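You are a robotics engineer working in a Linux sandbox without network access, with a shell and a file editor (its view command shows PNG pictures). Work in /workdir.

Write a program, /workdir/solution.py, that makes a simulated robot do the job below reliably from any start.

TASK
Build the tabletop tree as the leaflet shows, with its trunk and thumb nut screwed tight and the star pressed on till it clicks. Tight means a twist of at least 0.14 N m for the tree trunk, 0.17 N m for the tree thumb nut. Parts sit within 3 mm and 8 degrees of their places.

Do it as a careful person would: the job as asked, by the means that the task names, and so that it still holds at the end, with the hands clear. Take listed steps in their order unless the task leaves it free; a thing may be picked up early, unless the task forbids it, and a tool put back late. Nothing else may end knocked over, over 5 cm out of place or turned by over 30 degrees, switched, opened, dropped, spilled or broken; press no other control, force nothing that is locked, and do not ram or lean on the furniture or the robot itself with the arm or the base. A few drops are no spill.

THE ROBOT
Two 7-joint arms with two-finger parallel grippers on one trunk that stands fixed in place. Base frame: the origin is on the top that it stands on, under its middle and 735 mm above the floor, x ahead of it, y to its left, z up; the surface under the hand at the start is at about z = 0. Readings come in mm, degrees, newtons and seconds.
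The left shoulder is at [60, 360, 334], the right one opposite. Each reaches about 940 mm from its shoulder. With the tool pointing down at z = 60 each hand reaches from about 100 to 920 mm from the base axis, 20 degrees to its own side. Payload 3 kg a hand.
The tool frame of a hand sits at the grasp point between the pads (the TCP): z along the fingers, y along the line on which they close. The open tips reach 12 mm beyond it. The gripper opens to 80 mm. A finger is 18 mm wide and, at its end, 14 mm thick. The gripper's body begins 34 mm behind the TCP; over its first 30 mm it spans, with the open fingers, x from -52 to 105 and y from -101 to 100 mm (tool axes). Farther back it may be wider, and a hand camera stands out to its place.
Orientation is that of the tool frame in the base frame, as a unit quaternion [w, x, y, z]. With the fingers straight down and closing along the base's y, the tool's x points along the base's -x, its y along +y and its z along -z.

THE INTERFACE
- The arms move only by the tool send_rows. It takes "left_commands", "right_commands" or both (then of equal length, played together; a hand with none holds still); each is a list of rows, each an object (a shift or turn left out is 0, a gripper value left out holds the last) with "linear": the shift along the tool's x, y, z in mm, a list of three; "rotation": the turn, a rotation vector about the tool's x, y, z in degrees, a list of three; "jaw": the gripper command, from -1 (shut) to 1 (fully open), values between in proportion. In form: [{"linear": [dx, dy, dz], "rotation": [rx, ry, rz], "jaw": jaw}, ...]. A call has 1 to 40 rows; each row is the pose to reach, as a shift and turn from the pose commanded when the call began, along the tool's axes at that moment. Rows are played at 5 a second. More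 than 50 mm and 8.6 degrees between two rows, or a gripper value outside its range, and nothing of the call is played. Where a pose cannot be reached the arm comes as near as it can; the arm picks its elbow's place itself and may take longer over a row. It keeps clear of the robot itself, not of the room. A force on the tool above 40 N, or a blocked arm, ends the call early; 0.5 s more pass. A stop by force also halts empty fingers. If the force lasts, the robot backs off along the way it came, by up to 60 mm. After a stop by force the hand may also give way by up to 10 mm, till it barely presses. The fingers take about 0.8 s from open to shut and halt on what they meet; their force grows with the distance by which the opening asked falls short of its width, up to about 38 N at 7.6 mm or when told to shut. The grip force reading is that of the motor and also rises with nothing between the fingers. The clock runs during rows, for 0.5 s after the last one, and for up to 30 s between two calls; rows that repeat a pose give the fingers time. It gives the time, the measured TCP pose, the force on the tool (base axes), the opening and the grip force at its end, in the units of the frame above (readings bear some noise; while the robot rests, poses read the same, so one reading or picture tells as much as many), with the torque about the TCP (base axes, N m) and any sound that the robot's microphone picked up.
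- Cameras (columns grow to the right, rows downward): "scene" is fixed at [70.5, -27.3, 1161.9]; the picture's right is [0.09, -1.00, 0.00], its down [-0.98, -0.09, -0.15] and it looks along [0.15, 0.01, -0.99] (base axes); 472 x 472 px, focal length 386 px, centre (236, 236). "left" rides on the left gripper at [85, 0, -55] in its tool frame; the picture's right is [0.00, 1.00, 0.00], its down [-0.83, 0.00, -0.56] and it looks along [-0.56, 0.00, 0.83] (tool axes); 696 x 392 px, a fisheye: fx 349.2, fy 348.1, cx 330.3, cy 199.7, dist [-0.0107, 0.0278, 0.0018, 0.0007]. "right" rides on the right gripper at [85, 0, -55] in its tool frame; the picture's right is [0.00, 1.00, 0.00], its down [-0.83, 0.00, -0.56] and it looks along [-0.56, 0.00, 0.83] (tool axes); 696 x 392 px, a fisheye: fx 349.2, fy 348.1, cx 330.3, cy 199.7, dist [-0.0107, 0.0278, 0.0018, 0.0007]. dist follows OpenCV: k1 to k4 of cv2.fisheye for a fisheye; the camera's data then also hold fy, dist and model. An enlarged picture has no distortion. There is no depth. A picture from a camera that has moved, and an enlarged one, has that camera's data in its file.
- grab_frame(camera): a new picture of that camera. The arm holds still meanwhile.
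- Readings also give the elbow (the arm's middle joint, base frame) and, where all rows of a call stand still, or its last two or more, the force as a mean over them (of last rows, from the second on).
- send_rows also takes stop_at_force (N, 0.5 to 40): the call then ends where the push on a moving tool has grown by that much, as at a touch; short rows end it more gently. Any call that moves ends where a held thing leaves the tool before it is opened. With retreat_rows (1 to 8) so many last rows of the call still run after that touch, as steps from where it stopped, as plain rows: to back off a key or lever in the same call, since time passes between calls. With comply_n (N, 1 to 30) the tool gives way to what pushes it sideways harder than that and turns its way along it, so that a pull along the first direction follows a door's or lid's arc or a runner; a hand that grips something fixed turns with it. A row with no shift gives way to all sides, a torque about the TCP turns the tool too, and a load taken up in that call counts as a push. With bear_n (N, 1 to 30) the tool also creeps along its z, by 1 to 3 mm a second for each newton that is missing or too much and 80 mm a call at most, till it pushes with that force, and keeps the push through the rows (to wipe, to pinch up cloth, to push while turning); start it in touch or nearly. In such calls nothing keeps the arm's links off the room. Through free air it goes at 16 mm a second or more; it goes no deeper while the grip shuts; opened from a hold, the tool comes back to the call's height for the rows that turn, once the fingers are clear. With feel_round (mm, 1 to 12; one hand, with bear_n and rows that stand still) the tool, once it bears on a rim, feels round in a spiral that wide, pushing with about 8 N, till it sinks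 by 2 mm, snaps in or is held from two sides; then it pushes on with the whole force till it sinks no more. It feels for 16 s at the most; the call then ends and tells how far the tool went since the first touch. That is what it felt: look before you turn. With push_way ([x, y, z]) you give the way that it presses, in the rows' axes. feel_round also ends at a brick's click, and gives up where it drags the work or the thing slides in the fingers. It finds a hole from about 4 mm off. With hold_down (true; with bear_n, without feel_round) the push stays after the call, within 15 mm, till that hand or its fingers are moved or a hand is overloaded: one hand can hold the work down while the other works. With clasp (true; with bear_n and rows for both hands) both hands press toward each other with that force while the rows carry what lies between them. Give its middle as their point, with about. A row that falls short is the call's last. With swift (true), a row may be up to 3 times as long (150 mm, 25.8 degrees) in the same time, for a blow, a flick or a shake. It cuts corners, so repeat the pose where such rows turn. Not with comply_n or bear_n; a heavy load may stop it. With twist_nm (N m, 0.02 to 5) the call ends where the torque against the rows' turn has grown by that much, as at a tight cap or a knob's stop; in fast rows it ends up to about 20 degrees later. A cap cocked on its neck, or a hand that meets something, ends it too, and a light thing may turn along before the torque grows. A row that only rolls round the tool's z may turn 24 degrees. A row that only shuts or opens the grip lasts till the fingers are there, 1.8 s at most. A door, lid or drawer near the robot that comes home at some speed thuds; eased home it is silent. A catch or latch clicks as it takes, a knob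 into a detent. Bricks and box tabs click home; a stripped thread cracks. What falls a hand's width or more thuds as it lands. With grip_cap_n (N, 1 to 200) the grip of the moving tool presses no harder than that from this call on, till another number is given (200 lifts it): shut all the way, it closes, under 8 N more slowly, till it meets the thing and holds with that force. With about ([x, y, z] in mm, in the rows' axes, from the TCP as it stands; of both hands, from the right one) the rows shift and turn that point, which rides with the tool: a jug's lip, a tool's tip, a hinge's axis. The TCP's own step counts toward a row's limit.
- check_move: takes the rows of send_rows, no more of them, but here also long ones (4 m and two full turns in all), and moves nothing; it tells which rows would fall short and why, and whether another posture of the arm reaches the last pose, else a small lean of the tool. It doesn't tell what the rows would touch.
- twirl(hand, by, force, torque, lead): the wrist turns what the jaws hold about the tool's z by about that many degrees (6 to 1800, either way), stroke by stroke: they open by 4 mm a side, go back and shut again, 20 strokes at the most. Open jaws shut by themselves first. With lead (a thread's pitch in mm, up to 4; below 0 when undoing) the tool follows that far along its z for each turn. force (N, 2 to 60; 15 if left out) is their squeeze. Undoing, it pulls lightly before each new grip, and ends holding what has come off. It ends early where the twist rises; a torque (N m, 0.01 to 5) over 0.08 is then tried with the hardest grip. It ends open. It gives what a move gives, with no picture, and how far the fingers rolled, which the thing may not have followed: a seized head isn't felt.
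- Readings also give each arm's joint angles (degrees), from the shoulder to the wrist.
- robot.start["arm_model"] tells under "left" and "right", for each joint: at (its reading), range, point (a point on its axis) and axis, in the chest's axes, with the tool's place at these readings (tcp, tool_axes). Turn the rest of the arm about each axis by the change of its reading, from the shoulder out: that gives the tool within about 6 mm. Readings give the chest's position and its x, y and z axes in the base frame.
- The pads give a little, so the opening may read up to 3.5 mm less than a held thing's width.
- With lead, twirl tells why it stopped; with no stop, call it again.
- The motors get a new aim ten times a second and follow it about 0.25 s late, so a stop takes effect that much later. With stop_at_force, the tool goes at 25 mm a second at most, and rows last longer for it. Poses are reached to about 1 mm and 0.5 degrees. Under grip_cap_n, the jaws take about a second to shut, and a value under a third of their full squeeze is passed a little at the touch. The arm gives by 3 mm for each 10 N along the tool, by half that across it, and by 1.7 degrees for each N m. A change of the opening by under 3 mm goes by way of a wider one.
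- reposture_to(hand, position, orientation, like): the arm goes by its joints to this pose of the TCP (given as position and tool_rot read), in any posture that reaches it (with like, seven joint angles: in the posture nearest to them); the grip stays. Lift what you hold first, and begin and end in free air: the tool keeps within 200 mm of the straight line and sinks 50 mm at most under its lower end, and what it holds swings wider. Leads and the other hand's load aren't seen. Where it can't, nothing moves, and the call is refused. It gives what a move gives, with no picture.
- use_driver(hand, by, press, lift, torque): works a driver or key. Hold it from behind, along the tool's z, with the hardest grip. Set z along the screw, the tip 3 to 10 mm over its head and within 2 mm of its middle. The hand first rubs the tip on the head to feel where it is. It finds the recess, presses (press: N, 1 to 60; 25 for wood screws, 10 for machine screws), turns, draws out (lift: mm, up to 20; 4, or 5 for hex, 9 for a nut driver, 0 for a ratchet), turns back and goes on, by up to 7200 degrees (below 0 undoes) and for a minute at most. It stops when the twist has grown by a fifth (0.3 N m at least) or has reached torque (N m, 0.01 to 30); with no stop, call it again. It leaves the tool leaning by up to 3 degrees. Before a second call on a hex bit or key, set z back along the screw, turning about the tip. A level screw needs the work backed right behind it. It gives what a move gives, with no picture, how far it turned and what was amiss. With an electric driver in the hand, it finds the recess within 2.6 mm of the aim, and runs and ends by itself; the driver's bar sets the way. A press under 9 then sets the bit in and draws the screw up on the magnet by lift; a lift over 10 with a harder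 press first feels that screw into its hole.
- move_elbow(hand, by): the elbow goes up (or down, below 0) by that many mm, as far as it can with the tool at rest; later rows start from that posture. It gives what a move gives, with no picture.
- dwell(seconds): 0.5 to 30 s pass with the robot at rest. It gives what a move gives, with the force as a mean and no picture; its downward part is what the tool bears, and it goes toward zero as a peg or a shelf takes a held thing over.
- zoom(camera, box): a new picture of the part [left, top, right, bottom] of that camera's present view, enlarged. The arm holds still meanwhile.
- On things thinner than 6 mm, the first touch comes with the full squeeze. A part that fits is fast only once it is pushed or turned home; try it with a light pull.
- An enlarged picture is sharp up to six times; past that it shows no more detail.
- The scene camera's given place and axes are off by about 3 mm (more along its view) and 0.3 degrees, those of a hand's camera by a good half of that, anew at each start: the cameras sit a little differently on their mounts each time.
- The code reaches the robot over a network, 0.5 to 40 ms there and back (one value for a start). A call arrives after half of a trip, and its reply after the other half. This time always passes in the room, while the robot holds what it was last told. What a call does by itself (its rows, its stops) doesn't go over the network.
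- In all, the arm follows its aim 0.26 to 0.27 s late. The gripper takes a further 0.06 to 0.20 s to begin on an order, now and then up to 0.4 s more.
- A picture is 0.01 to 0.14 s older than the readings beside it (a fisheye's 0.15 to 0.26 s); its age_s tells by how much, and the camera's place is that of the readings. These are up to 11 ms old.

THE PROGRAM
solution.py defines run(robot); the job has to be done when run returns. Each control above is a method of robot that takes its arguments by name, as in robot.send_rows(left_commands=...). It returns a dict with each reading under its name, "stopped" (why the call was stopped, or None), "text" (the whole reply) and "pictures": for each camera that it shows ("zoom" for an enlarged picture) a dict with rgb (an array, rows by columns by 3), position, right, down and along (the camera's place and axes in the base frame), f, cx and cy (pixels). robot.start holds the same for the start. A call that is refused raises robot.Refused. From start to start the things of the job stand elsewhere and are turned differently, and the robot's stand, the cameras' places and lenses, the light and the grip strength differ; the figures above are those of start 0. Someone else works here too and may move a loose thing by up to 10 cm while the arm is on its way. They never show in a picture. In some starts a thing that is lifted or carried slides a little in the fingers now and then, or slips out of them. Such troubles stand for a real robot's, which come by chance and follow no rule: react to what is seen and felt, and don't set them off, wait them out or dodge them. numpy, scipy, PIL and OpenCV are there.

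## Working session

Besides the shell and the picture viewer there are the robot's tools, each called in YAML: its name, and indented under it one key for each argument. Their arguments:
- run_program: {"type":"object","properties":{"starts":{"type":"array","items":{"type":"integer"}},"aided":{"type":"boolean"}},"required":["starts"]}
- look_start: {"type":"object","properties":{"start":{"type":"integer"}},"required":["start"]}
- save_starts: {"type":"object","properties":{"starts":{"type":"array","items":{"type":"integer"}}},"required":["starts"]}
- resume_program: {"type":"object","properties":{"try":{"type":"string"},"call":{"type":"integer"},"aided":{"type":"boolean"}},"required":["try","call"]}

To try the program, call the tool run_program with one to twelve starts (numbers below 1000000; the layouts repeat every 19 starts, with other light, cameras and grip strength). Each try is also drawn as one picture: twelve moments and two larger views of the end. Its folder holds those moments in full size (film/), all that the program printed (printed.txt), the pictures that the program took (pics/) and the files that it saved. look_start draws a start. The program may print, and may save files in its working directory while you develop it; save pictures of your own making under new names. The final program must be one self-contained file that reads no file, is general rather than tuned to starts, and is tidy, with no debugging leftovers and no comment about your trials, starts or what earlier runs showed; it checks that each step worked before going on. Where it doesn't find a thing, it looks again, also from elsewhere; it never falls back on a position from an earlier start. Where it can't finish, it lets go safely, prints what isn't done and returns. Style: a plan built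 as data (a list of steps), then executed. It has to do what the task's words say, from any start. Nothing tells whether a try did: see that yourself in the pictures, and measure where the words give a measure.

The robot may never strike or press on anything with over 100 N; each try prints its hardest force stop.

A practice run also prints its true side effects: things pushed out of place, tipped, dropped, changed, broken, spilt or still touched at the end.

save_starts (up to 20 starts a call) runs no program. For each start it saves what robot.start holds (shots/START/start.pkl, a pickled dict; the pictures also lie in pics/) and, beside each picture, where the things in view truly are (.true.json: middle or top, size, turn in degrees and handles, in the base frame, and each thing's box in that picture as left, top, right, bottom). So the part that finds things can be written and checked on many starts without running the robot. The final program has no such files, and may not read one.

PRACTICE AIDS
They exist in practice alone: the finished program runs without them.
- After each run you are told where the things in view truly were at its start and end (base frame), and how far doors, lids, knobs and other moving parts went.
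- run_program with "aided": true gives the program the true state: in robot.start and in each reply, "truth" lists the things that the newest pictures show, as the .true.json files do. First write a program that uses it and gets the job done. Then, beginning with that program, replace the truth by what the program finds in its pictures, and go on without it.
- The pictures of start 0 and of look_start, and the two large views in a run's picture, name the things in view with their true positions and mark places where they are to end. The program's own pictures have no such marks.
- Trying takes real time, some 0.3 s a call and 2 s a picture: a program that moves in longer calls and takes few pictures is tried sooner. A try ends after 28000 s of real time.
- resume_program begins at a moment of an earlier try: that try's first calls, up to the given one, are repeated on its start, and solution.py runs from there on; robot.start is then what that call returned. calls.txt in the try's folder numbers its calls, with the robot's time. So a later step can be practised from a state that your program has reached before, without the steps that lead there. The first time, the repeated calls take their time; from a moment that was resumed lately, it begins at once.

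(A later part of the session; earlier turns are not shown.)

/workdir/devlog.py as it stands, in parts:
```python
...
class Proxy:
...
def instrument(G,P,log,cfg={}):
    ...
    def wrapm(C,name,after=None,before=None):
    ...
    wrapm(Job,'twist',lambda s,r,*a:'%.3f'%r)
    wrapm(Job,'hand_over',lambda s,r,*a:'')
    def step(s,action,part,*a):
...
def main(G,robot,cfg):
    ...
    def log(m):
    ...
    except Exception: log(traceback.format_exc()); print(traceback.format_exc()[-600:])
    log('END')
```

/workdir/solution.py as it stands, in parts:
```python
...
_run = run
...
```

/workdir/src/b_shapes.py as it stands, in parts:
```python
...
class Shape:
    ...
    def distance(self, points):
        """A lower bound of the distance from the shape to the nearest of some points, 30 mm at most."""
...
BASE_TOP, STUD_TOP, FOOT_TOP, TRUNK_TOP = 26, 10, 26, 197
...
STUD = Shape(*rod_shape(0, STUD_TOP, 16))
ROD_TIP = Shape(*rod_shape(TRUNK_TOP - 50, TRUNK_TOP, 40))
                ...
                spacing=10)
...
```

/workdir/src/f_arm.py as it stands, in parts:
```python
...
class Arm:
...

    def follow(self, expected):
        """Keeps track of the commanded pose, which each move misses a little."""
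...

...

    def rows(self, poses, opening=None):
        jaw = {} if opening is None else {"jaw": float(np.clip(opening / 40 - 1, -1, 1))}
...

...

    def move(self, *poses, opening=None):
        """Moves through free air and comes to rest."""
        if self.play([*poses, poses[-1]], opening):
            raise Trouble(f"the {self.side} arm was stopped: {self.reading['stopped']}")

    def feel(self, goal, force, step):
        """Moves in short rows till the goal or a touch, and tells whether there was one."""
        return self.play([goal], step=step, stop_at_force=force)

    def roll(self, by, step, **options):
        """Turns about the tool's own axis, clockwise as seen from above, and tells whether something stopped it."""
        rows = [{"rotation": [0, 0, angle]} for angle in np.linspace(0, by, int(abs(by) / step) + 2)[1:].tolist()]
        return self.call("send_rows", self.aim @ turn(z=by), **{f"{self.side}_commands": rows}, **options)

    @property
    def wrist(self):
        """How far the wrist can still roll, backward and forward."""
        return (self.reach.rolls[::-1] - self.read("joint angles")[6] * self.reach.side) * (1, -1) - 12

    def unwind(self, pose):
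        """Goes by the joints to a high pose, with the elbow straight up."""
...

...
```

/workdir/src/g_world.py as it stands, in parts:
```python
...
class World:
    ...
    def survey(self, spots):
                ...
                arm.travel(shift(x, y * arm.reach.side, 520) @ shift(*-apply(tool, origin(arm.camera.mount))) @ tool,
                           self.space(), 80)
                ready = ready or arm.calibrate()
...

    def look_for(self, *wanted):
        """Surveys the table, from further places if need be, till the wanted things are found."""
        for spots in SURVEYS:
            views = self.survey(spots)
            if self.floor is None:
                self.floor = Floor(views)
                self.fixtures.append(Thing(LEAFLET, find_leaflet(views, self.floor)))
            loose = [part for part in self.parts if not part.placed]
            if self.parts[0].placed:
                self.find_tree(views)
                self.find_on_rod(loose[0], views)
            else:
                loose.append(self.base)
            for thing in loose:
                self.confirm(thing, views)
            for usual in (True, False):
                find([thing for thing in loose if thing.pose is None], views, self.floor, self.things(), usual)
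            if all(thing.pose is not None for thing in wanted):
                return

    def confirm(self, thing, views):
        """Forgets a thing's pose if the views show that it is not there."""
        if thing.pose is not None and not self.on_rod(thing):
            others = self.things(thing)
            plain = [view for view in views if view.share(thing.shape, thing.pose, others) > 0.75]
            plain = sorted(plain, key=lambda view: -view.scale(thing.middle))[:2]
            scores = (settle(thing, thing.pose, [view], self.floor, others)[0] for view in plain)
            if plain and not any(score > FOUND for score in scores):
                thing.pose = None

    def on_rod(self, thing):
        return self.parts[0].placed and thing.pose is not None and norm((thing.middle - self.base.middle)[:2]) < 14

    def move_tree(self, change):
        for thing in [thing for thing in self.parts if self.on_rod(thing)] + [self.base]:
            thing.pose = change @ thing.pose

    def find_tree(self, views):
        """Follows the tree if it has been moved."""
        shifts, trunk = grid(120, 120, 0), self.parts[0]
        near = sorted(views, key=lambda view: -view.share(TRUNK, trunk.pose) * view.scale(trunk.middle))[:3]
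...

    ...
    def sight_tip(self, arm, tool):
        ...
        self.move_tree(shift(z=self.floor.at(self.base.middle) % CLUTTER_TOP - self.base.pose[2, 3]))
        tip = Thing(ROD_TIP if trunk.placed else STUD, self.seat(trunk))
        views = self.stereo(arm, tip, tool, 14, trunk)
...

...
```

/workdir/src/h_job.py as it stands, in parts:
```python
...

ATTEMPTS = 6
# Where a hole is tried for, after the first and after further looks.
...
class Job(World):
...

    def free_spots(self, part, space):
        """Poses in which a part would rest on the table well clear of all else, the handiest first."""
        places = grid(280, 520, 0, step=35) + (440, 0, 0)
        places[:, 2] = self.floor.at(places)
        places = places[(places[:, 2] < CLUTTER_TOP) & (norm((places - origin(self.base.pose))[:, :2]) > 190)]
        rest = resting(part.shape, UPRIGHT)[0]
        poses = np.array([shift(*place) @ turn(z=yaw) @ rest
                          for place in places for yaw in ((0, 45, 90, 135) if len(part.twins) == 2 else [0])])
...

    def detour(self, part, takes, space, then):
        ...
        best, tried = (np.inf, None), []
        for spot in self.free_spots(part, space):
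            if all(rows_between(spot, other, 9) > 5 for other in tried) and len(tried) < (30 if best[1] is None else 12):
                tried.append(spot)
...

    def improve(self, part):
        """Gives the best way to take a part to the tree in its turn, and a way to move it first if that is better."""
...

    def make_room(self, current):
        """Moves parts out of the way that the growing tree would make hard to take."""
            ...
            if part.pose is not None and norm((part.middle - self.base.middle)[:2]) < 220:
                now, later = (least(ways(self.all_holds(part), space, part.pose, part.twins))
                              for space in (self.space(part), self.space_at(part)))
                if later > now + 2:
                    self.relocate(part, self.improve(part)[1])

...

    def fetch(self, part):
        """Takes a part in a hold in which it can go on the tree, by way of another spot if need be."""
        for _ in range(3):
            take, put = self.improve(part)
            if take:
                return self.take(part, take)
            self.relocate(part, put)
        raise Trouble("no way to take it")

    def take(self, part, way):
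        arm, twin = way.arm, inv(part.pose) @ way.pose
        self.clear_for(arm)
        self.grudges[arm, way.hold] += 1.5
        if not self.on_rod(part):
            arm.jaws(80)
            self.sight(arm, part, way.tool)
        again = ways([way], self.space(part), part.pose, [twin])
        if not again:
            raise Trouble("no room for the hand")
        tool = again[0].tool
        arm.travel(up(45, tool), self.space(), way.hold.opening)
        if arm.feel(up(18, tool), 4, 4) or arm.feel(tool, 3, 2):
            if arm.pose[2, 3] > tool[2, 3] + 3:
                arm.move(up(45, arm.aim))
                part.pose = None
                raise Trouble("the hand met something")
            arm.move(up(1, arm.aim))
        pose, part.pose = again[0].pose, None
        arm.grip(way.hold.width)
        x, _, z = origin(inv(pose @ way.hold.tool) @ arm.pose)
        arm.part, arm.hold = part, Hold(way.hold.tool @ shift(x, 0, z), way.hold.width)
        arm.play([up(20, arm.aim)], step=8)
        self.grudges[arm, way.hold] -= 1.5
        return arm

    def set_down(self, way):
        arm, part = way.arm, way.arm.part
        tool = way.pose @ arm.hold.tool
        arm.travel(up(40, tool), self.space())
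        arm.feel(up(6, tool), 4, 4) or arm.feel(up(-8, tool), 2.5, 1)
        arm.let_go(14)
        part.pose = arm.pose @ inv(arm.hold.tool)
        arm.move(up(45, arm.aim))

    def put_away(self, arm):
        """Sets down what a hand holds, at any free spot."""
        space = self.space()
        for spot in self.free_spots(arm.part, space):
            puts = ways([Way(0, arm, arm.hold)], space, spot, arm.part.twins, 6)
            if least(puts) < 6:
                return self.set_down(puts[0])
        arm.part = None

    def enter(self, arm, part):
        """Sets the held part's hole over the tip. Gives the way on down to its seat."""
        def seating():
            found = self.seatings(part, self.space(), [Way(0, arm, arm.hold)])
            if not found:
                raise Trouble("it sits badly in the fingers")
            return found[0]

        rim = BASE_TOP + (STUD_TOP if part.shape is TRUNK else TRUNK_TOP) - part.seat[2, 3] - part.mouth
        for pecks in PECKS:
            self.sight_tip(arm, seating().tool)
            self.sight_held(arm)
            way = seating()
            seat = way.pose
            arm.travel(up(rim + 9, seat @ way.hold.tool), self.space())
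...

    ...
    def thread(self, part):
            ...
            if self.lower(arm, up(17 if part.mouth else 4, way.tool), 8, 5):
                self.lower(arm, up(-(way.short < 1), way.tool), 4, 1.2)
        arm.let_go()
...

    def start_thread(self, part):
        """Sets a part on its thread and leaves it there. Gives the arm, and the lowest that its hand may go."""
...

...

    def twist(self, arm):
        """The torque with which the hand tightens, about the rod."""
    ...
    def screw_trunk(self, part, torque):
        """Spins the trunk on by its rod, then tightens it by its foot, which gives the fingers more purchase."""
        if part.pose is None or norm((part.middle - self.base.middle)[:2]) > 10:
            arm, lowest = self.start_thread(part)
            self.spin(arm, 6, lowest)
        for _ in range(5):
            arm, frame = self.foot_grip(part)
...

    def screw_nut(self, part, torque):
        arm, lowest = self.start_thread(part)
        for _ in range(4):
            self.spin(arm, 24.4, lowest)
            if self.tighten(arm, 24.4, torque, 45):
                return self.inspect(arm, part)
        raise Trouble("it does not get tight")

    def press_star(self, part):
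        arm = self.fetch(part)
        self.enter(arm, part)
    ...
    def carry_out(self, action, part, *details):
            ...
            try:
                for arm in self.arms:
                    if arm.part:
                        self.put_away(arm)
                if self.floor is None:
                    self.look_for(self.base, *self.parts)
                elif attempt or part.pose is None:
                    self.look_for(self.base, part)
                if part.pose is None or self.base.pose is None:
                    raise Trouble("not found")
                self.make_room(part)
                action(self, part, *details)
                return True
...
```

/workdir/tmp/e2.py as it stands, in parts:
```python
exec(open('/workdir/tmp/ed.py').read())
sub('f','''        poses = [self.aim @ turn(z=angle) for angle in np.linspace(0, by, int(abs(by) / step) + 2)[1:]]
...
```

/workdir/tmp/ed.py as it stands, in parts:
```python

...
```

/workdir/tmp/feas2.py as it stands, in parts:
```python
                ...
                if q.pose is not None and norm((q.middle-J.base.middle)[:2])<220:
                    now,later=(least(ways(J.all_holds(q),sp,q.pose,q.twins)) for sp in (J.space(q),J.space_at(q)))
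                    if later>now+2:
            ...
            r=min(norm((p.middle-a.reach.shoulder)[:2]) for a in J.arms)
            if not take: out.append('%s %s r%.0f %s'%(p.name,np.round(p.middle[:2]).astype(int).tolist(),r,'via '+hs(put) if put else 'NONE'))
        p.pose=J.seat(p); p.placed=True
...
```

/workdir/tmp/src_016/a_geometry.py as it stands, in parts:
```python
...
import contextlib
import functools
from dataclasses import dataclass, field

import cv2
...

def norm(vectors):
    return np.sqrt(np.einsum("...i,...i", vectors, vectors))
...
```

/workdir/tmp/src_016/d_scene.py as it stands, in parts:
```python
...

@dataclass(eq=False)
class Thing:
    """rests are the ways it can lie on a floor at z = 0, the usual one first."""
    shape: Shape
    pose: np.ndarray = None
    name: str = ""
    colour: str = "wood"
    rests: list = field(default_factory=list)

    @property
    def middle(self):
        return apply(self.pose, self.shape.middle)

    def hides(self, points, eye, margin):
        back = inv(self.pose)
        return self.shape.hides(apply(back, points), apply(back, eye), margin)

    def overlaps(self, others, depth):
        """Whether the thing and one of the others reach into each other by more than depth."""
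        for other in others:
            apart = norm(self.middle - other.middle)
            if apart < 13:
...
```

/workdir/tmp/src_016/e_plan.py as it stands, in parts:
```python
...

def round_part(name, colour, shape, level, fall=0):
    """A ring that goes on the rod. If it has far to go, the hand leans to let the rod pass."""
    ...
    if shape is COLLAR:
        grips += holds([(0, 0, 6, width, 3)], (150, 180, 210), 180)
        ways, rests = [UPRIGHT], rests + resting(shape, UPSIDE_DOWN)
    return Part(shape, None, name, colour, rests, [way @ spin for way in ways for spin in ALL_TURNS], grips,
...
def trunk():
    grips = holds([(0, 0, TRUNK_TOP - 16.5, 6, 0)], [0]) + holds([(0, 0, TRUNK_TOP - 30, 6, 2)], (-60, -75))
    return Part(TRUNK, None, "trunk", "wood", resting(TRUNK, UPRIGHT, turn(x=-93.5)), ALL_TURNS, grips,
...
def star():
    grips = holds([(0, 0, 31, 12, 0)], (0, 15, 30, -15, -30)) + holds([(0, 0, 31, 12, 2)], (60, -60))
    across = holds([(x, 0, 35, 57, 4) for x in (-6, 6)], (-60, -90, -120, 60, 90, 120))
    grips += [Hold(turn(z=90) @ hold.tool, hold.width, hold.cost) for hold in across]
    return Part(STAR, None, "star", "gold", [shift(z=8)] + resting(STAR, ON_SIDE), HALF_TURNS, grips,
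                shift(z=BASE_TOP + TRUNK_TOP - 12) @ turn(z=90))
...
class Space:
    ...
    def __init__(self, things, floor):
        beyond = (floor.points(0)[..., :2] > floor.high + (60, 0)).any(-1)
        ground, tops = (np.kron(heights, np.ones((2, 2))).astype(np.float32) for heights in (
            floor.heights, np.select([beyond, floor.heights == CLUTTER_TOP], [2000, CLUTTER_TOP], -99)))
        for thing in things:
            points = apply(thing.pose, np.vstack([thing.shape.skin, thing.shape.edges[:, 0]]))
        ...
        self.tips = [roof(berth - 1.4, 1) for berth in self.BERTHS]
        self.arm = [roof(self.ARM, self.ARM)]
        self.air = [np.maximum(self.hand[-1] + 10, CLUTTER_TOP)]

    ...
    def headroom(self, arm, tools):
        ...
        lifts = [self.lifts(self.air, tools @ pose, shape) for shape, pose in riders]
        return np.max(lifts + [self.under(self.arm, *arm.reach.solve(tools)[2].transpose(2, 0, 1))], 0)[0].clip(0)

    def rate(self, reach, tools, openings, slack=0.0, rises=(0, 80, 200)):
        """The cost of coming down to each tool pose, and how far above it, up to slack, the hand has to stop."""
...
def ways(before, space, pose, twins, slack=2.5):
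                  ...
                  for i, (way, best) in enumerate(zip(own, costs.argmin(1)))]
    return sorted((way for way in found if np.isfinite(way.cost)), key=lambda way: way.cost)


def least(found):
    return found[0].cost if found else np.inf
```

```bash
cd /workdir && cp -r src tmp/src_017 && cat > tmp/e1.py <<'E'
exec(open('/workdir/tmp/ed.py').read())
# ---- arm
between('f','    def follow(self, expected):','    def rows(self','''    def call(self, control, goal=None, **options):
        """Uses a control of the robot and tells why it was stopped, if it was."""
        try:
            self.reading = getattr(self.robot, control)(**options)
        except self.robot.Refused as refusal:
            raise Trouble(f"{control} was refused: {refusal}")
        self.still = control == "dwell"
        if goal is not None and not self.reading["stopped"]:
            self.aim, self.doubt = goal, self.doubt + 0.02 + rows_between(self.aim, goal, 150) ** 2 / 4
        elif not self.still:
            self.aim, self.doubt = self.pose, 0.25
        if self.part and self.read("finger_gap") < max(self.hold.width - 6, self.hold.width / 3):
            name, self.part = self.part.name, None
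            raise Trouble(f"the {name} has left the fingers")
        return self.reading["stopped"]

''')
between('f','    def move(self, *poses','    def unwind(self','''    def move(self, *poses, opening=None):
        """Moves through free air and comes to rest, where the measured pose corrects the commanded one."""
        if self.play([*poses, poses[-1]], opening):
            raise Trouble(f"the {self.side} arm was stopped: {self.reading['stopped']}")
        if norm(self.read("wrist_force")) < 2.5:
            miss = untwist(inv(self.aim) @ self.pose)
            gain = 1 if norm(miss[:3]) > 2.5 else self.doubt / (self.doubt + 0.25)
            self.aim, self.doubt = self.aim @ twist(gain * miss), 0.25 * gain

    def feel(self, goal, force, step):
        """Moves in short rows till the goal or a touch, and tells whether there was one."""
        way = unit(origin(goal) - origin(self.aim))
        touched = self.play([goal], step=step, stop_at_force=force)
        if touched and "row's line" in self.reading["text"]:
            self.aim = shift(*way * (way @ (origin(self.pose) - origin(goal)))) @ goal
        return touched

''')
# ---- planning
between('e','@dataclass(eq=False)\nclass Hold','@dataclass(eq=False)\nclass Part','''@dataclass(eq=False)
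class Hold:
    """The tool's pose in a part's frame, the width between the pads, and how much it is disliked."""
    tool: np.ndarray
    width: float
    cost: float = 0.0
    spare: float = 14.0

    @property
    def opening(self):
        return min(80, self.width + self.spare)

    def clears(self, other):
        """Whether two hands can come to these holds, and leave them, without touching."""
        points = np.vstack([HAND.skin, *both_fingers([FINGER.skin], self.opening)])
        places = [inv(other.tool @ shift(z=-a)) @ self.tool @ shift(z=-b) for a, b in ((0, 0), (0, 25), (25, 0), (50, 0))]
        return all(shape.distance(apply(place, points)) > berth
                   for place in places for shape, berth in ((fingers(round(other.opening)), 5), (HAND, 12)))


''')
sub('e','''        self.arm = [roof(self.ARM, self.ARM)]
''','''        self.arm = [np.maximum(roof(self.ARM, self.ARM), walls(110))]
''')
between('e','        beyond = (floor.points(0)','        for thing in things:','''        def finer(heights):
            return np.kron(heights, np.ones((2, 2))).astype(np.float32)

        def walls(berth):
            return finer(np.where((floor.points(0)[..., :2] + berth > floor.high + (60, 0)).any(-1), 900, -99))

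        ground = finer(floor.heights)
        tops = np.where(ground == CLUTTER_TOP, ground, -99).clip(walls(0))
''')
sub('e','''0)[0].clip(0)

    def rate''','''0)[0].clip(0, 350)

    def rate''')
sub('e','''def least(found):''','''def cheapest_first(found):
    return sorted((way for way in found if np.isfinite(way.cost)), key=lambda way: way.cost)


def swung_ways(before, space, part):
    """Ways to take a part with the fingers at an angle to it, so that it swings into line as they shut."""
    found = []
    for way, skew in itertools.product(before, (20, 40, 60)):
        poses = []
        for twin, side in itertools.product(part.twins, (-1, 1)):
            pads = shift(*origin(part.pose @ twin @ way.hold.tool @ shift(z=PAD)))
            swing = pads @ np.array([turn(z=side * yaw) for yaw in range(10, skew + 1, 10)]) @ inv(pads) @ part.pose @ twin
            if space.lifts(space.hand[:1], swing, part.shape).max() < 12:
                poses.append(swing[-1])
        if poses:
            slant = np.radians(skew)
            hold = replace(way.hold, spare=way.hold.width * (1 / np.cos(slant) - 1) + 18 * np.tan(slant) + 12)
            found += ways([Way(way.cost + skew / 20, way.arm, hold)], space, UPRIGHT, poses)
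    return found


def meeting(takes, seatings):
    """The best way for the other hand to take a part over in the air, each hand coming from its own side."""
    poses = np.array([make_pose(axes, (400, 0, 420)) for axes in Rotation.create_group("I").as_matrix()])
    poses = np.vstack([poses @ twist([0, 0, 0, *off]) for off in grid(16, 16, 16, step=16)])

    def strains(way):
        tools = poses @ way.hold.tool
        across, down = -way.arm.reach.side * tools[:, 1, 2], -tools[:, 2, 2]
        return np.where((across > 0.5) & (down > 0.15), way.cost + way.arm.reach.solve(tools)[0] - down, np.inf)

    pairs = itertools.product(*([(way, strains(way)) for way in group] for group in (takes, seatings)))
    found = [Way((a + b).min(), taker.arm, taker.hold, poses[(a + b).argmin()], before=giver)
             for (giver, a), (taker, b) in pairs if giver.arm is not taker.arm]
    return next((way for way in cheapest_first(found) if way.hold.clears(way.before.hold)), None)


def least(found):''')
sub('e','''    return sorted((way for way in found if np.isfinite(way.cost)), key=lambda way: way.cost)


def cheapest''','''    return cheapest_first(found)


def cheapest''')
sub('a','import functools\nfrom dataclasses import dataclass, field','import functools\nimport itertools\nfrom dataclasses import dataclass, field, replace')
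# ---- world
sub('g','''                           self.space(), 80)''','''                           self.space(), None if arm.part else 80)''')
between('g','    def look_for(self','    def move_tree(self','''    def look_for(self, *wanted):
        """Surveys the table, from further places if need be, till the wanted things are found."""
        held = [arm.part for arm in self.arms]
        due = next(part for part in self.parts if not part.placed)
        for spots in SURVEYS:
            views = self.survey(spots)
            if self.floor is None:
                self.floor = Floor(views)
                self.fixtures.append(Thing(LEAFLET, find_leaflet(views, self.floor)))
            loose = [part for part in self.parts if not part.placed and part not in held]
            if self.on_rod(self.parts[0]):
                self.find_tree(views)
            else:
                loose.append(self.base)
            for thing in loose:
                self.confirm(thing, views)
            if due in loose and due.pose is None and self.base.pose is not None:
                self.find_on_rod(due, views)
            for usual in (True, False):
                find([thing for thing in loose if thing.pose is None], views, self.floor, self.things(), usual)
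            missing = [thing for thing in wanted if thing.pose is None and thing not in held]
            if not missing:
                return
        if self.base in missing or due in missing:
            raise Trouble(f"the {missing[0].name} is not to be seen")

    def confirm(self, thing, views):
        """Finds a thing's pose anew where it was, and forgets it if the views show that it is not there."""
        if thing is not self.base and self.on_rod(thing):
            thing.pose = None
        if thing.pose is not None:
            others = self.things(thing)
            plain = [view for view in views if view.share(thing.shape, thing.pose, others) > 0.75]
            plain = sorted(plain, key=lambda view: -view.scale(thing.middle))[:2]
            if plain:
                score, pose = max((settle(thing, thing.pose, [view], self.floor, others) for view in plain), key=first)
                thing.pose = pose if score > FOUND else None

    def on_rod(self, thing):
        known = thing.pose is not None and self.base.pose is not None
        return known and norm((thing.middle - self.base.middle)[:2]) < 14

''')
sub('a','''def norm(vectors):''','''def first(item):
    return item[0]


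def norm(vectors):''')
sub('g','''        shifts, trunk = grid(120, 120, 0), self.parts[0]''','''        shifts, trunk = grid(120, 120, 0), self.parts[0]''')
sub('g','''        tip = Thing(ROD_TIP if trunk.placed else STUD, self.seat(trunk))''','''        tip = Thing(ROD_TIP if self.on_rod(trunk) else STUD, self.seat(trunk))''')
# ---- job
between('h','    def free_spots(self','        places = grid(280','''    def free_spots(self, part, space, rest):
        """Poses in which a part would rest on the table well clear of all else, the handiest first."""
''')
sub('h','''        rest = resting(part.shape, UPRIGHT)[0]
''','')
sub('h','for spot in self.free_spots(part, space):\n            if all(','for spot in self.free_spots(part, space, part.rests[0]):\n            if all(')
between('h','    def improve(self','    def make_room','''    def takings(self, part):
        """The best ways to lift a part from where it is."""
        space, before = self.space(part), self.all_holds(part)
        takes = ways(before, space, part.pose, part.twins)
        if least(takes) > 5 and len(part.twins) == 2 and not self.on_rod(part):
            takes = cheapest_first(takes + swung_ways(before, space, part))
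        return takes

    def improve(self, part):
        """Gives the best way to take a part to the tree in its turn, and a way to move it first if that is better."""
        later = self.space_at(part)
        seatings = self.seatings(part, later, self.all_holds(part))
        direct = ways(seatings, later, part.pose, part.twins)
        if least(direct) > least(seatings) + 4.5 and part.shape is not STAR:
            cost, put = self.detour(part, self.takings(part)[:12], self.space(part),
                                    lambda spot: least(ways(seatings, later, spot, part.twins)))
            if cost + 1 < least(direct):
                return None, put
        return (direct or [None])[0], None

''')
between('h','    def fetch(self','    def take(self','''    def fetch(self, part):
        """Gets a part into a hold in which it can go on the tree, by way of another spot or hand if need be."""
        for arm in self.arms:
            if arm.part:
                self.clear_for(arm)
                return arm
        for _ in range(3):
            take, put = self.improve(part)
            if take:
                return self.take(part, take)
            if not put:
                break
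            self.relocate(part, put)
        return self.hand_over(part)

    def hand_over(self, part):
        way = meeting(self.takings(part)[:40], self.seatings(part, self.space(part), self.all_holds(part)))
        if not way:
            raise Trouble("no way to take it")
        giver, taker = self.take(part, way.before), way.arm
        self.grudges[taker, way.hold] += 1.5
        giver.travel(way.pose @ giver.hold.tool, self.space())
        self.sight_held(giver)
        tool = giver.pose @ inv(giver.hold.tool) @ way.hold.tool
        taker.travel(tool @ shift(z=-140), opening=way.hold.opening)
        taker.move(tool @ shift(z=-40))
        try:
            if taker.feel(tool, 4, 3):
                raise Trouble("the hand met something")
            taker.grip(way.hold.width)
            taker.part, taker.hold = part, way.hold
            giver.let_go(14)
        finally:
            free = taker if giver.part else giver
            free.move(free.aim @ shift(z=-140))
            self.park(free)
        return taker

''')
between('h','    def put_away(self','        rim = BASE_TOP','''    def put_away(self, arm):
        """Sets down what a hand holds, at any free spot."""
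        space = self.space()
        for rest in resting(arm.part.shape, UPRIGHT) + arm.part.rests[1:]:
            for spot in self.free_spots(arm.part, space, rest)[:60]:
                puts = ways([Way(0, arm, arm.hold)], space, spot, arm.part.twins, 6)
                if least(puts) < 6:
                    return self.set_down(puts[0])
        raise Trouble("no room to set it down")

    def seating(self, arm):
        """The best way to bring what a hand holds to its seat, if there is one."""
        return next(iter(self.seatings(arm.part, self.space(), [Way(0, arm, arm.hold)])), None)

    def enter(self, arm, part):
        """Sets the held part's hole over the tip. Gives the way on down to its seat."""
        def seating():
            way = self.seating(arm)
            if not way:
                raise Trouble("it sits badly in the fingers")
            return way

''')
sub('h','up(-(way.short < 1), way.tool)','up(-1 if way.short < 1 else 0, way.tool)')
between('h','    def start_thread(self','    def twist(self','''    def spin_on(self, part, force):
        """Sets a part on its thread, unless it is there, and spins it down with a light grip till it turns harder."""
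        if self.on_rod(part):
            way = next(iter(self.seatings(part, self.space(part), self.all_holds(part))), None)
            if not way:
                raise Trouble("no room for the hand")
            arm = self.take(part, way, lift=0)
        else:
            arm = self.fetch(part)
            way = self.enter(arm, part)
            for _ in range(2):
                arm.feel(up(-3, way.tool), 4, 1)
        arm.let_go(8)
        part.pose = self.seat(part)
        self.move_tree(shift(*(origin(arm.aim @ inv(arm.hold.tool)) - origin(part.pose))[:2] / 2))
        arm.move(shift(*origin(part.pose)[:2], arm.pose[2, 3]) @ pointing(heading(arm.aim @ inv(pointing(0, 0))), 0))
        for _ in range(12):
            stopped = arm.call("twirl", hand=arm.side, by=1800, force=force, torque=0.06, lead=1)
            if stopped:
                break
        if "nothing" in str(stopped):
            raise Trouble("it has come off")
        return arm

''')
sub('h','''        arm.let_go(14)
        return tight''','''        arm.doubt = 9
        arm.let_go(14)
        return tight''')
sub('h','''        if part.pose is None or norm((part.middle - self.base.middle)[:2]) > 10:
            arm, lowest = self.start_thread(part)
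            self.spin(arm, 6, lowest)
''','''        arm = self.spin_on(part, 9)
        arm.move(up(45, arm.aim))
        self.sight_tip(arm, arm.aim)
''')
between('h','    def screw_nut(self','    def press_star','''    def screw_nut(self, part, torque):
        arm = self.spin_on(part, 6)
        for _ in range(6):
            start = arm.aim
            if self.tighten(arm, 24.4, torque, 45):
                return self.inspect(arm, part)
            arm.move(start)
        raise Trouble("it does not get tight")

''')
sub('h','def take(self, part, way):','def take(self, part, way, lift=20):')
sub('h','arm.play([up(20, arm.aim)], step=8)','arm.play([up(lift, arm.aim)], step=8)')
between('h','                for arm in self.arms:\n                    if arm.part:\n                        self.put_away(arm)\n                if self.floor','                action(self','''                for arm in self.arms:
                    if arm.part and not (arm.part is part and self.seating(arm)):
                        self.put_away(arm)
                if self.floor is None:
                    self.look_for(self.base, *self.parts)
                elif attempt or part.pose is None:
                    self.look_for(self.base, part)
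                if not any(arm.part for arm in self.arms):
                    self.make_room(part)
''')
E
python3 tmp/e1.py && sed -i 's/def sc(//' tmp/feas2.py && python3 - <<'E'
s=open('/workdir/tmp/feas2.py').read()
s=s.replace("'via '+hs(put) if put else 'NONE'","'via '+hs(put)+' sp%.0f'%put.hold.spare if put else 'NONE'")
open('/workdir/tmp/feas2.py','w').write(s)
E
(python3 tmp/feas2.py 0 1 > tmp/f1.txt 2>&1 &  python3 tmp/feas2.py 3 14 > tmp/f2.txt 2>&1; wait); cat tmp/f1.txt tmp/f2.txt
```

```text
0 41s shortest pale bough [216, -429] r171 NONE
1 61s (room short dark bough); long pale bough [248, -407] r194 via l3.1 sp31; bead [78, -228] r133 via l4.3 sp14; short pale bough [131, -183] r191 via l1.4 sp14; shortest dark bough [495, -74] r521 NONE
3 54s (room bead); long pale bough [195, -227] r190 via l1.1 sp14; short pale bough [225, -383] r167 via l4.1 sp19; bead [527, -63] r554 via l2.2 sp14
14 41s long dark bough [170, 85] r296 via l2.2 sp14; long pale bough [165, -230] r167 via l1.1 sp14; thumb nut [190, 285] r150 via r1.1 sp14
```

```bash
cd /workdir && cat > tmp/feas3.py <<'E'
exec(open('/workdir/tw.py').read())
s=int(sys.argv[1]); J=world(s); name=sys.argv[2]
for p in J.parts:
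    if p.name==name: break
    p.pose=J.seat(p); p.placed=True
print(p.middle,heading(p.pose),'base',origin(J.base.pose),[(q.name,np.round(q.middle[:2]).tolist()) for q in J.parts if not q.placed and q is not p and norm(q.middle-p.middle)<200])
sp=J.space(p); rows=[]
for arm in J.arms:
  for hold in p.holds:
    if hold.cost>=4: continue
    for twin in p.twins:
      for skew in range(-60,61,20):
        pads=shift(*origin(p.pose@twin@hold.tool@shift(z=PAD))); V=pads@turn(z=skew)@inv(pads)@p.pose@twin; T=(V@hold.tool)[None]
        sl=np.radians(abs(skew)); op=14/np.cos(sl)+18*np.tan(sl)+12
        st=max(arm.reach.solve(shift(z=r)@T)[0][0] for r in (0,80,200)); l=sp.hand_lifts(T,[op])[0,0]; al=sp.under(sp.arm,*arm.reach.solve(T)[2].transpose(2,0,1))[0,0]
        rows.append((max(l,al,0)+(100 if np.isinf(st) else 0),arm.side,round(hold.tool[0,3]),round(untwist(hold.tool@inv(pointing(0,0)))[4]),round(heading(twin)),skew,'st%.1f l%.0f al%.0f sw%.0f'%(st,l,al,sp.lifts(sp.hand[:1],V[None],p.shape).max())))
for r in sorted(rows)[:10]: print(r[1:])
E
python3 tmp/feas3.py 0 "shortest pale bough"; python3 tmp/feas3.py 1 "shortest dark bough"
```

```text
[ 216. -429.   22.] 77.0 base [ 370. -160.    9.] [('star', [220.0, -340.0])]
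('left', -22, -20, 180, -40, 'st0.5 l15 al-78 sw4')
('left', -28, -20, 180, -40, 'st0.3 l21 al-78 sw4')
('left', -22, -30, 180, -40, 'st0.2 l22 al-103 sw4')
('left', -28, -30, 180, -40, 'st0.1 l27 al-104 sw4')
('left', 22, 30, 0, -40, 'st1.0 l29 al-103 sw4')
('left', 28, 30, 0, -40, 'st0.9 l29 al-104 sw4')
('left', -22, -20, 180, -60, 'st1.7 l41 al-98 sw4')
('left', -22, -30, 180, -60, 'st1.9 l41 al-110 sw4')
('left', 22, 30, 0, -60, 'st1.9 l41 al-110 sw4')
('left', -28, -30, 180, -60, 'st1.6 l43 al-110 sw4')
[495. -74.  22.] 66.0 base [370. -60.   9.] []
('left', -26, 15, 0, -60, 'st0.0 l-2 al-37 sw27')
('left', -20, 15, 0, -60, 'st0.0 l-2 al-37 sw22')
('right', -26, 15, 0, -60, 'st0.0 l-2 al-39 sw27')
('right', -20, 15, 0, -60, 'st0.0 l-2 al-39 sw22')
('left', -20, 30, 0, -60, 'st0.0 l5 al3 sw22')
('right', -20, 30, 0, -60, 'st0.0 l5 al3 sw22')
('left', -27, 0, 180, -20, 'st0.0 l18 al-9 sw4')
('right', -21, -10, 0, 20, 'st0.0 l21 al-4 sw4')
('left', 22, 15, 180, 60, 'st0.0 l22 al-24 sw102')
('right', 22, 15, 180, 60, 'st0.0 l22 al-32 sw102')
```

```bash
cd /workdir && cat > tmp/e2.py <<'E'
exec(open('/workdir/tmp/ed.py').read())
between('e','def swung_ways','def meeting','''def swung_ways(before, space, part):
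    """Ways to take a part with the fingers at an angle to it, so that it swings into line as they shut."""
    found = []
    for way, skew in itertools.product(before, (0, 20, 40, 60)):
        grip, poses = shift(*origin(way.hold.tool @ shift(z=PAD))), []
        for twin, side in itertools.product(part.twins, {-skew, skew}):
            pads = shift(*origin(part.pose @ twin @ grip))
            swing = pads @ np.array([turn(z=yaw) for yaw in np.linspace(0, side, 5)]) @ inv(pads) @ part.pose @ twin
            if space.lifts(space.hand[:1], swing[1:], part.shape).max() < 12:
                poses += [swing[-1] @ grip @ turn(x=roll) @ inv(grip) for roll in (0, -18, 18)]
        if poses:
            slant = np.radians(skew)
            hold = replace(way.hold, spare=way.hold.width * (1 / np.cos(slant) - 1) + 18 * np.tan(slant) + 16)
            found += ways([Way(way.cost + 1 + skew / 20, way.arm, hold)], space, UPRIGHT, poses, 8)
    return found


''')
sub('h','part.pose, [twin])','part.pose, [twin], way.short + 2.5)')
sub('h','''    def takings(self, part):
        """The best ways to lift a part from where it is."""
        space, before = self.space(part), self.all_holds(part)
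''','''    def takings(self, part, space):
        """The ways to lift a part from where it is."""
        before = self.all_holds(part)
''')
sub('h','''            cost, put = self.detour(part, self.takings(part)[:12], self.space(part),
                                    lambda spot: least(ways(seatings, later, spot, part.twins)))
''','''            now = self.space(part)
            cost, put = self.detour(part, self.takings(part, now)[:12], now,
                                    lambda spot: least(ways(seatings, later, spot, part.twins)))
''')
sub('h','''                now, later = (least(ways(self.all_holds(part), space, part.pose, part.twins))
                              for space in (self.space(part), self.space_at(part)))
                if later > now + 2:
''','''                now, later = (least(self.takings(part, space)) for space in (self.space(part), self.space_at(part)))
                if later > now + 2:
''')
sub('h','''        way = meeting(self.takings(part)[:40], self.seatings(part, self.space(part), self.all_holds(part)))
''','''        space = self.space(part)
        way = meeting(self.takings(part, space)[:40], self.seatings(part, space, self.all_holds(part)))
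''')
s=open('/workdir/tmp/feas2.py').read()
s=s.replace("least(ways(J.all_holds(q),sp,q.pose,q.twins))","least(J.takings(q,sp))").replace("put.hold.spare if","put.hold.spare+' sh%.0f tilt%.0f'%(put.before.short,lean(put.before.pose)) if")
open('/workdir/tmp/feas2.py','w').write(s)
E
python3 tmp/e2.py
(python3 tmp/feas2.py 0 3 > tmp/f1.txt 2>&1 &  python3 tmp/feas2.py 1 > tmp/f2.txt 2>&1; wait); cat tmp/f1.txt tmp/f2.txt
cat > tmp/feas4.py <<'E'
exec(open('/workdir/tw.py').read())
J=world(2)
def hs(w): return '%s c%.1f %s'%(w.arm.side,w.cost,untwist(w.hold.tool@inv(pointing(0,0))).round())
for p in J.parts:
    for k,rest in enumerate(p.rests[1:]):
        keep=p.pose; p.pose=shift(200,60,9)@turn(z=30)@rest; t0=time.time()
        others=[(q,q.pose) for q in J.parts if q is not p and not q.placed and norm((q.middle-p.middle)[:2])<130]
        for q,_ in others: q.pose=None
        take,put=J.improve(p)
        if take: r='direct'
        elif put: r='put'
        else:
            sp=J.space(p); w=meeting(J.takings(p,sp)[:40],J.seatings(p,sp,J.all_holds(p)))
            r='NONE %d'%len(J.takings(p,sp)) if not w else 'hand '+hs(w.before)+' -> '+hs(w)+' leans %s'%[round(lean(UPSIDE_DOWN@w.pose@h.tool)) for h in (w.before.hold,w.hold)]
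        print(p.name,k,r,'%.0fs'%(time.time()-t0),flush=True)
        for q,pp in others: q.pose=pp
    p.pose=J.seat(p); p.placed=True
E
python3 tmp/feas4.py | grep -v "^long \|^short "
```

```text
0 41s shortest pale bough [216, -429] r171 via l11.6 sp35 sh8 tilt18
3 53s (room bead); long pale bough [195, -227] r190 via l1.1 sp14 sh0 tilt0; short pale bough [225, -383] r167 via l5.1 sp23 sh0 tilt0; bead [527, -63] r554 via l2.2 sp14 sh0 tilt0
1 69s (room short dark bough); (room shortest dark bough); long pale bough [248, -407] r194 via l4.1 sp35 sh0 tilt0; bead [78, -228] r133 via l4.3 sp14 sh0 tilt0; short pale bough [131, -183] r191 via l1.4 sp14 sh0 tilt0
trunk 0 NONE 0 3s
collar 0 direct 0s
collar 1 NONE 6 4s
longest dark bough 0 hand right c4.0 [40. -7. 13. 90.  0. -0.] -> left c5.0 [-60.   0.  17.   0. -20.   0.] leans [43, 47] 6s
longest dark bough 1 hand right c4.0 [ 26.   0.   9.   0. 180.   0.] -> left c7.3 [-46.   0.  17.   0. -30.   0.] leans [72, 79] 6s
longest pale bough 0 hand right c4.0 [40. -7. 13. 90.  0. -0.] -> left c5.0 [-60.   0.  17.   0. -20.   0.] leans [43, 47] 7s
longest pale bough 1 hand right c4.0 [ 26.   0.   9.   0. 180.   0.] -> left c7.3 [-46.   0.  17.   0. -30.   0.] leans [72, 79] 7s
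bead 0 direct 0s
bead 0 direct 5s
bead 0 direct 4s
shortest dark bough 0 hand right c5.6 [ 14.   7.  13. -89.  12. -12.] -> left c6.1 [-28.   0.  17.   0. -20.   0.] leans [46, 50] 11s
shortest dark bough 1 hand right c5.2 [-25.   0.   9.   0. 150.   0.] -> left c7.2 [28.  0. 17.  0. 15.  0.] leans [64, 73] 11s
shortest pale bough 0 hand right c5.6 [ 14.   7.  13. -89.  12. -12.] -> left c6.9 [-27.   0.  17.   0. -10.   0.] leans [46, 47] 12s
shortest pale bough 1 hand right c5.2 [-25.   0.   9.   0. 150.   0.] -> left c8.4 [28.  0. 17.  0. 15.  0.] leans [64, 73] 12s
thumb nut 0 NONE 11 5s
star 0 direct 0s
```

```bash
cd /workdir && cat > tmp/e3.py <<'E'
exec(open('/workdir/tmp/ed.py').read())
sub('e','''        grips += holds([(0, 0, 6, width, 3)], (150, 180, 210), 180)
''','''        grips += crosswise(holds([(0, 0, 6, width, 3)], (150, 180, 210), 180))
''')
sub('e','''def round_part(''','''def crosswise(grips):
    return [replace(hold, tool=turn(z=90) @ hold.tool) for hold in grips]


def round_part(''')
sub('e','''    across = holds([(x, 0, 35, 57, 4) for x in (-6, 6)], (-60, -90, -120, 60, 90, 120))
    grips += [Hold(turn(z=90) @ hold.tool, hold.width, hold.cost) for hold in across]
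''','''    grips += crosswise(holds([(x, 0, 35, 57, 4) for x in (-6, 6)], (-60, -90, -120, 60, 90, 120)))
''')
sub('e','holds([(0, 0, TRUNK_TOP - 30, 6, 2)], (-60, -75))','holds([(x, 0, z, 6, 2) for x in (0, -3) for z in (85, 105)], [-60])')
s=open('/workdir/tmp/feas4.py').read().replace("for p in J.parts:","for p in J.parts[:2]:")
open('/workdir/tmp/feas4b.py','w').write(s)
E
python3 tmp/e3.py; python3 tmp/feas4b.py
cat > tmp/x3.py <<'E'
import pickle
def same(s):
    st=pickle.load(open('/workdir/shots/%d/start.pkl'%s,'rb')); return np.allclose(st['left_position'],P.start['left_position'],atol=0.3) and np.allclose(st['right_position'],P.start['right_position'],atol=0.3)
which=[s for s in (16,18,17) if same(s)]; log('which %s'%which)
if not which: _run(P)
else:
    plan=make_plan(); order={16:[0,13,14],18:[0,14],17:[0,1,11,12]}[which[0]]
    plan=[plan[i] for i in order]+[p for i,p in enumerate(plan) if i not in order]
    if which==[17]:
        for k in (2,3): plan[k][1].seat[2,3]=BASE_TOP+20
    job=Job(P,[s[1] for s in plan])
    for st in plan[:len(order)]:
        job.carry_out(*st) or setattr(st[1],'placed',True)
    job.withdraw()
E
sed -i 's/^ATTEMPTS = 6/ATTEMPTS = 3/' src/h_job.py; python3 - <<'E'
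s=open('/workdir/devlog.py').read()
s=s.replace("    log('END')","    import resource; log('END cpu %.0f rss %.0f'%(time.process_time(),resource.getrusage(0).ru_maxrss/1000))")
s=s.replace("    wrapm(Job,'hand_over',lambda s,r,*a:'')","    wrapm(Job,'hand_over',lambda s,r,*a:'',lambda s,*a:log('HANDOVER'))")
open('/workdir/devlog.py','w').write(s)
E
python3 -c "
exec(open('/workdir/tw.py').read())
print([(i,p[1].name) for i,p in enumerate(make_plan())])"; python3 build.py script=tmp/x3.py; rm -f tmp/abort tmp/live/*
```

```text
trunk 0 put 2s
collar 0 direct 0s
collar 1 hand right c3.0 [   0.    0.    4. -127.  127.    0.] -> left c13.2 [ 4.  0. 17.  0. 36.  0.] leans [72, 73] 4s
[(0, 'trunk'), (1, 'collar'), (2, 'longest dark bough'), (3, 'longest pale bough'), (4, 'bead'), (5, 'long dark bough'), (6, 'long pale bough'), (7, 'bead'), (8, 'short dark bough'), (9, 'short pale bough'), (10, 'bead'), (11, 'shortest dark bough'), (12, 'shortest pale bough'), (13, 'thumb nut'), (14, 'star')]
1756 lines
```

```bash
cd /workdir && python3 - <<'E'
s=open('tmp/x3.py').read()
s=s.replace("17:[0,1,11,12]","17:[0,11]").replace("""    if which==[17]:
        for k in (2,3): plan[k][1].seat[2,3]=BASE_TOP+20
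""","")
s=s.replace("        job.carry_out(*st) or","        if st[1].name!='trunk': G['ATTEMPTS']=1\n        job.carry_out(*st) or")
open('tmp/x3.py','w').write(s)
E
python3 build.py script=tmp/x3.py
```

```text
1756 lines
```

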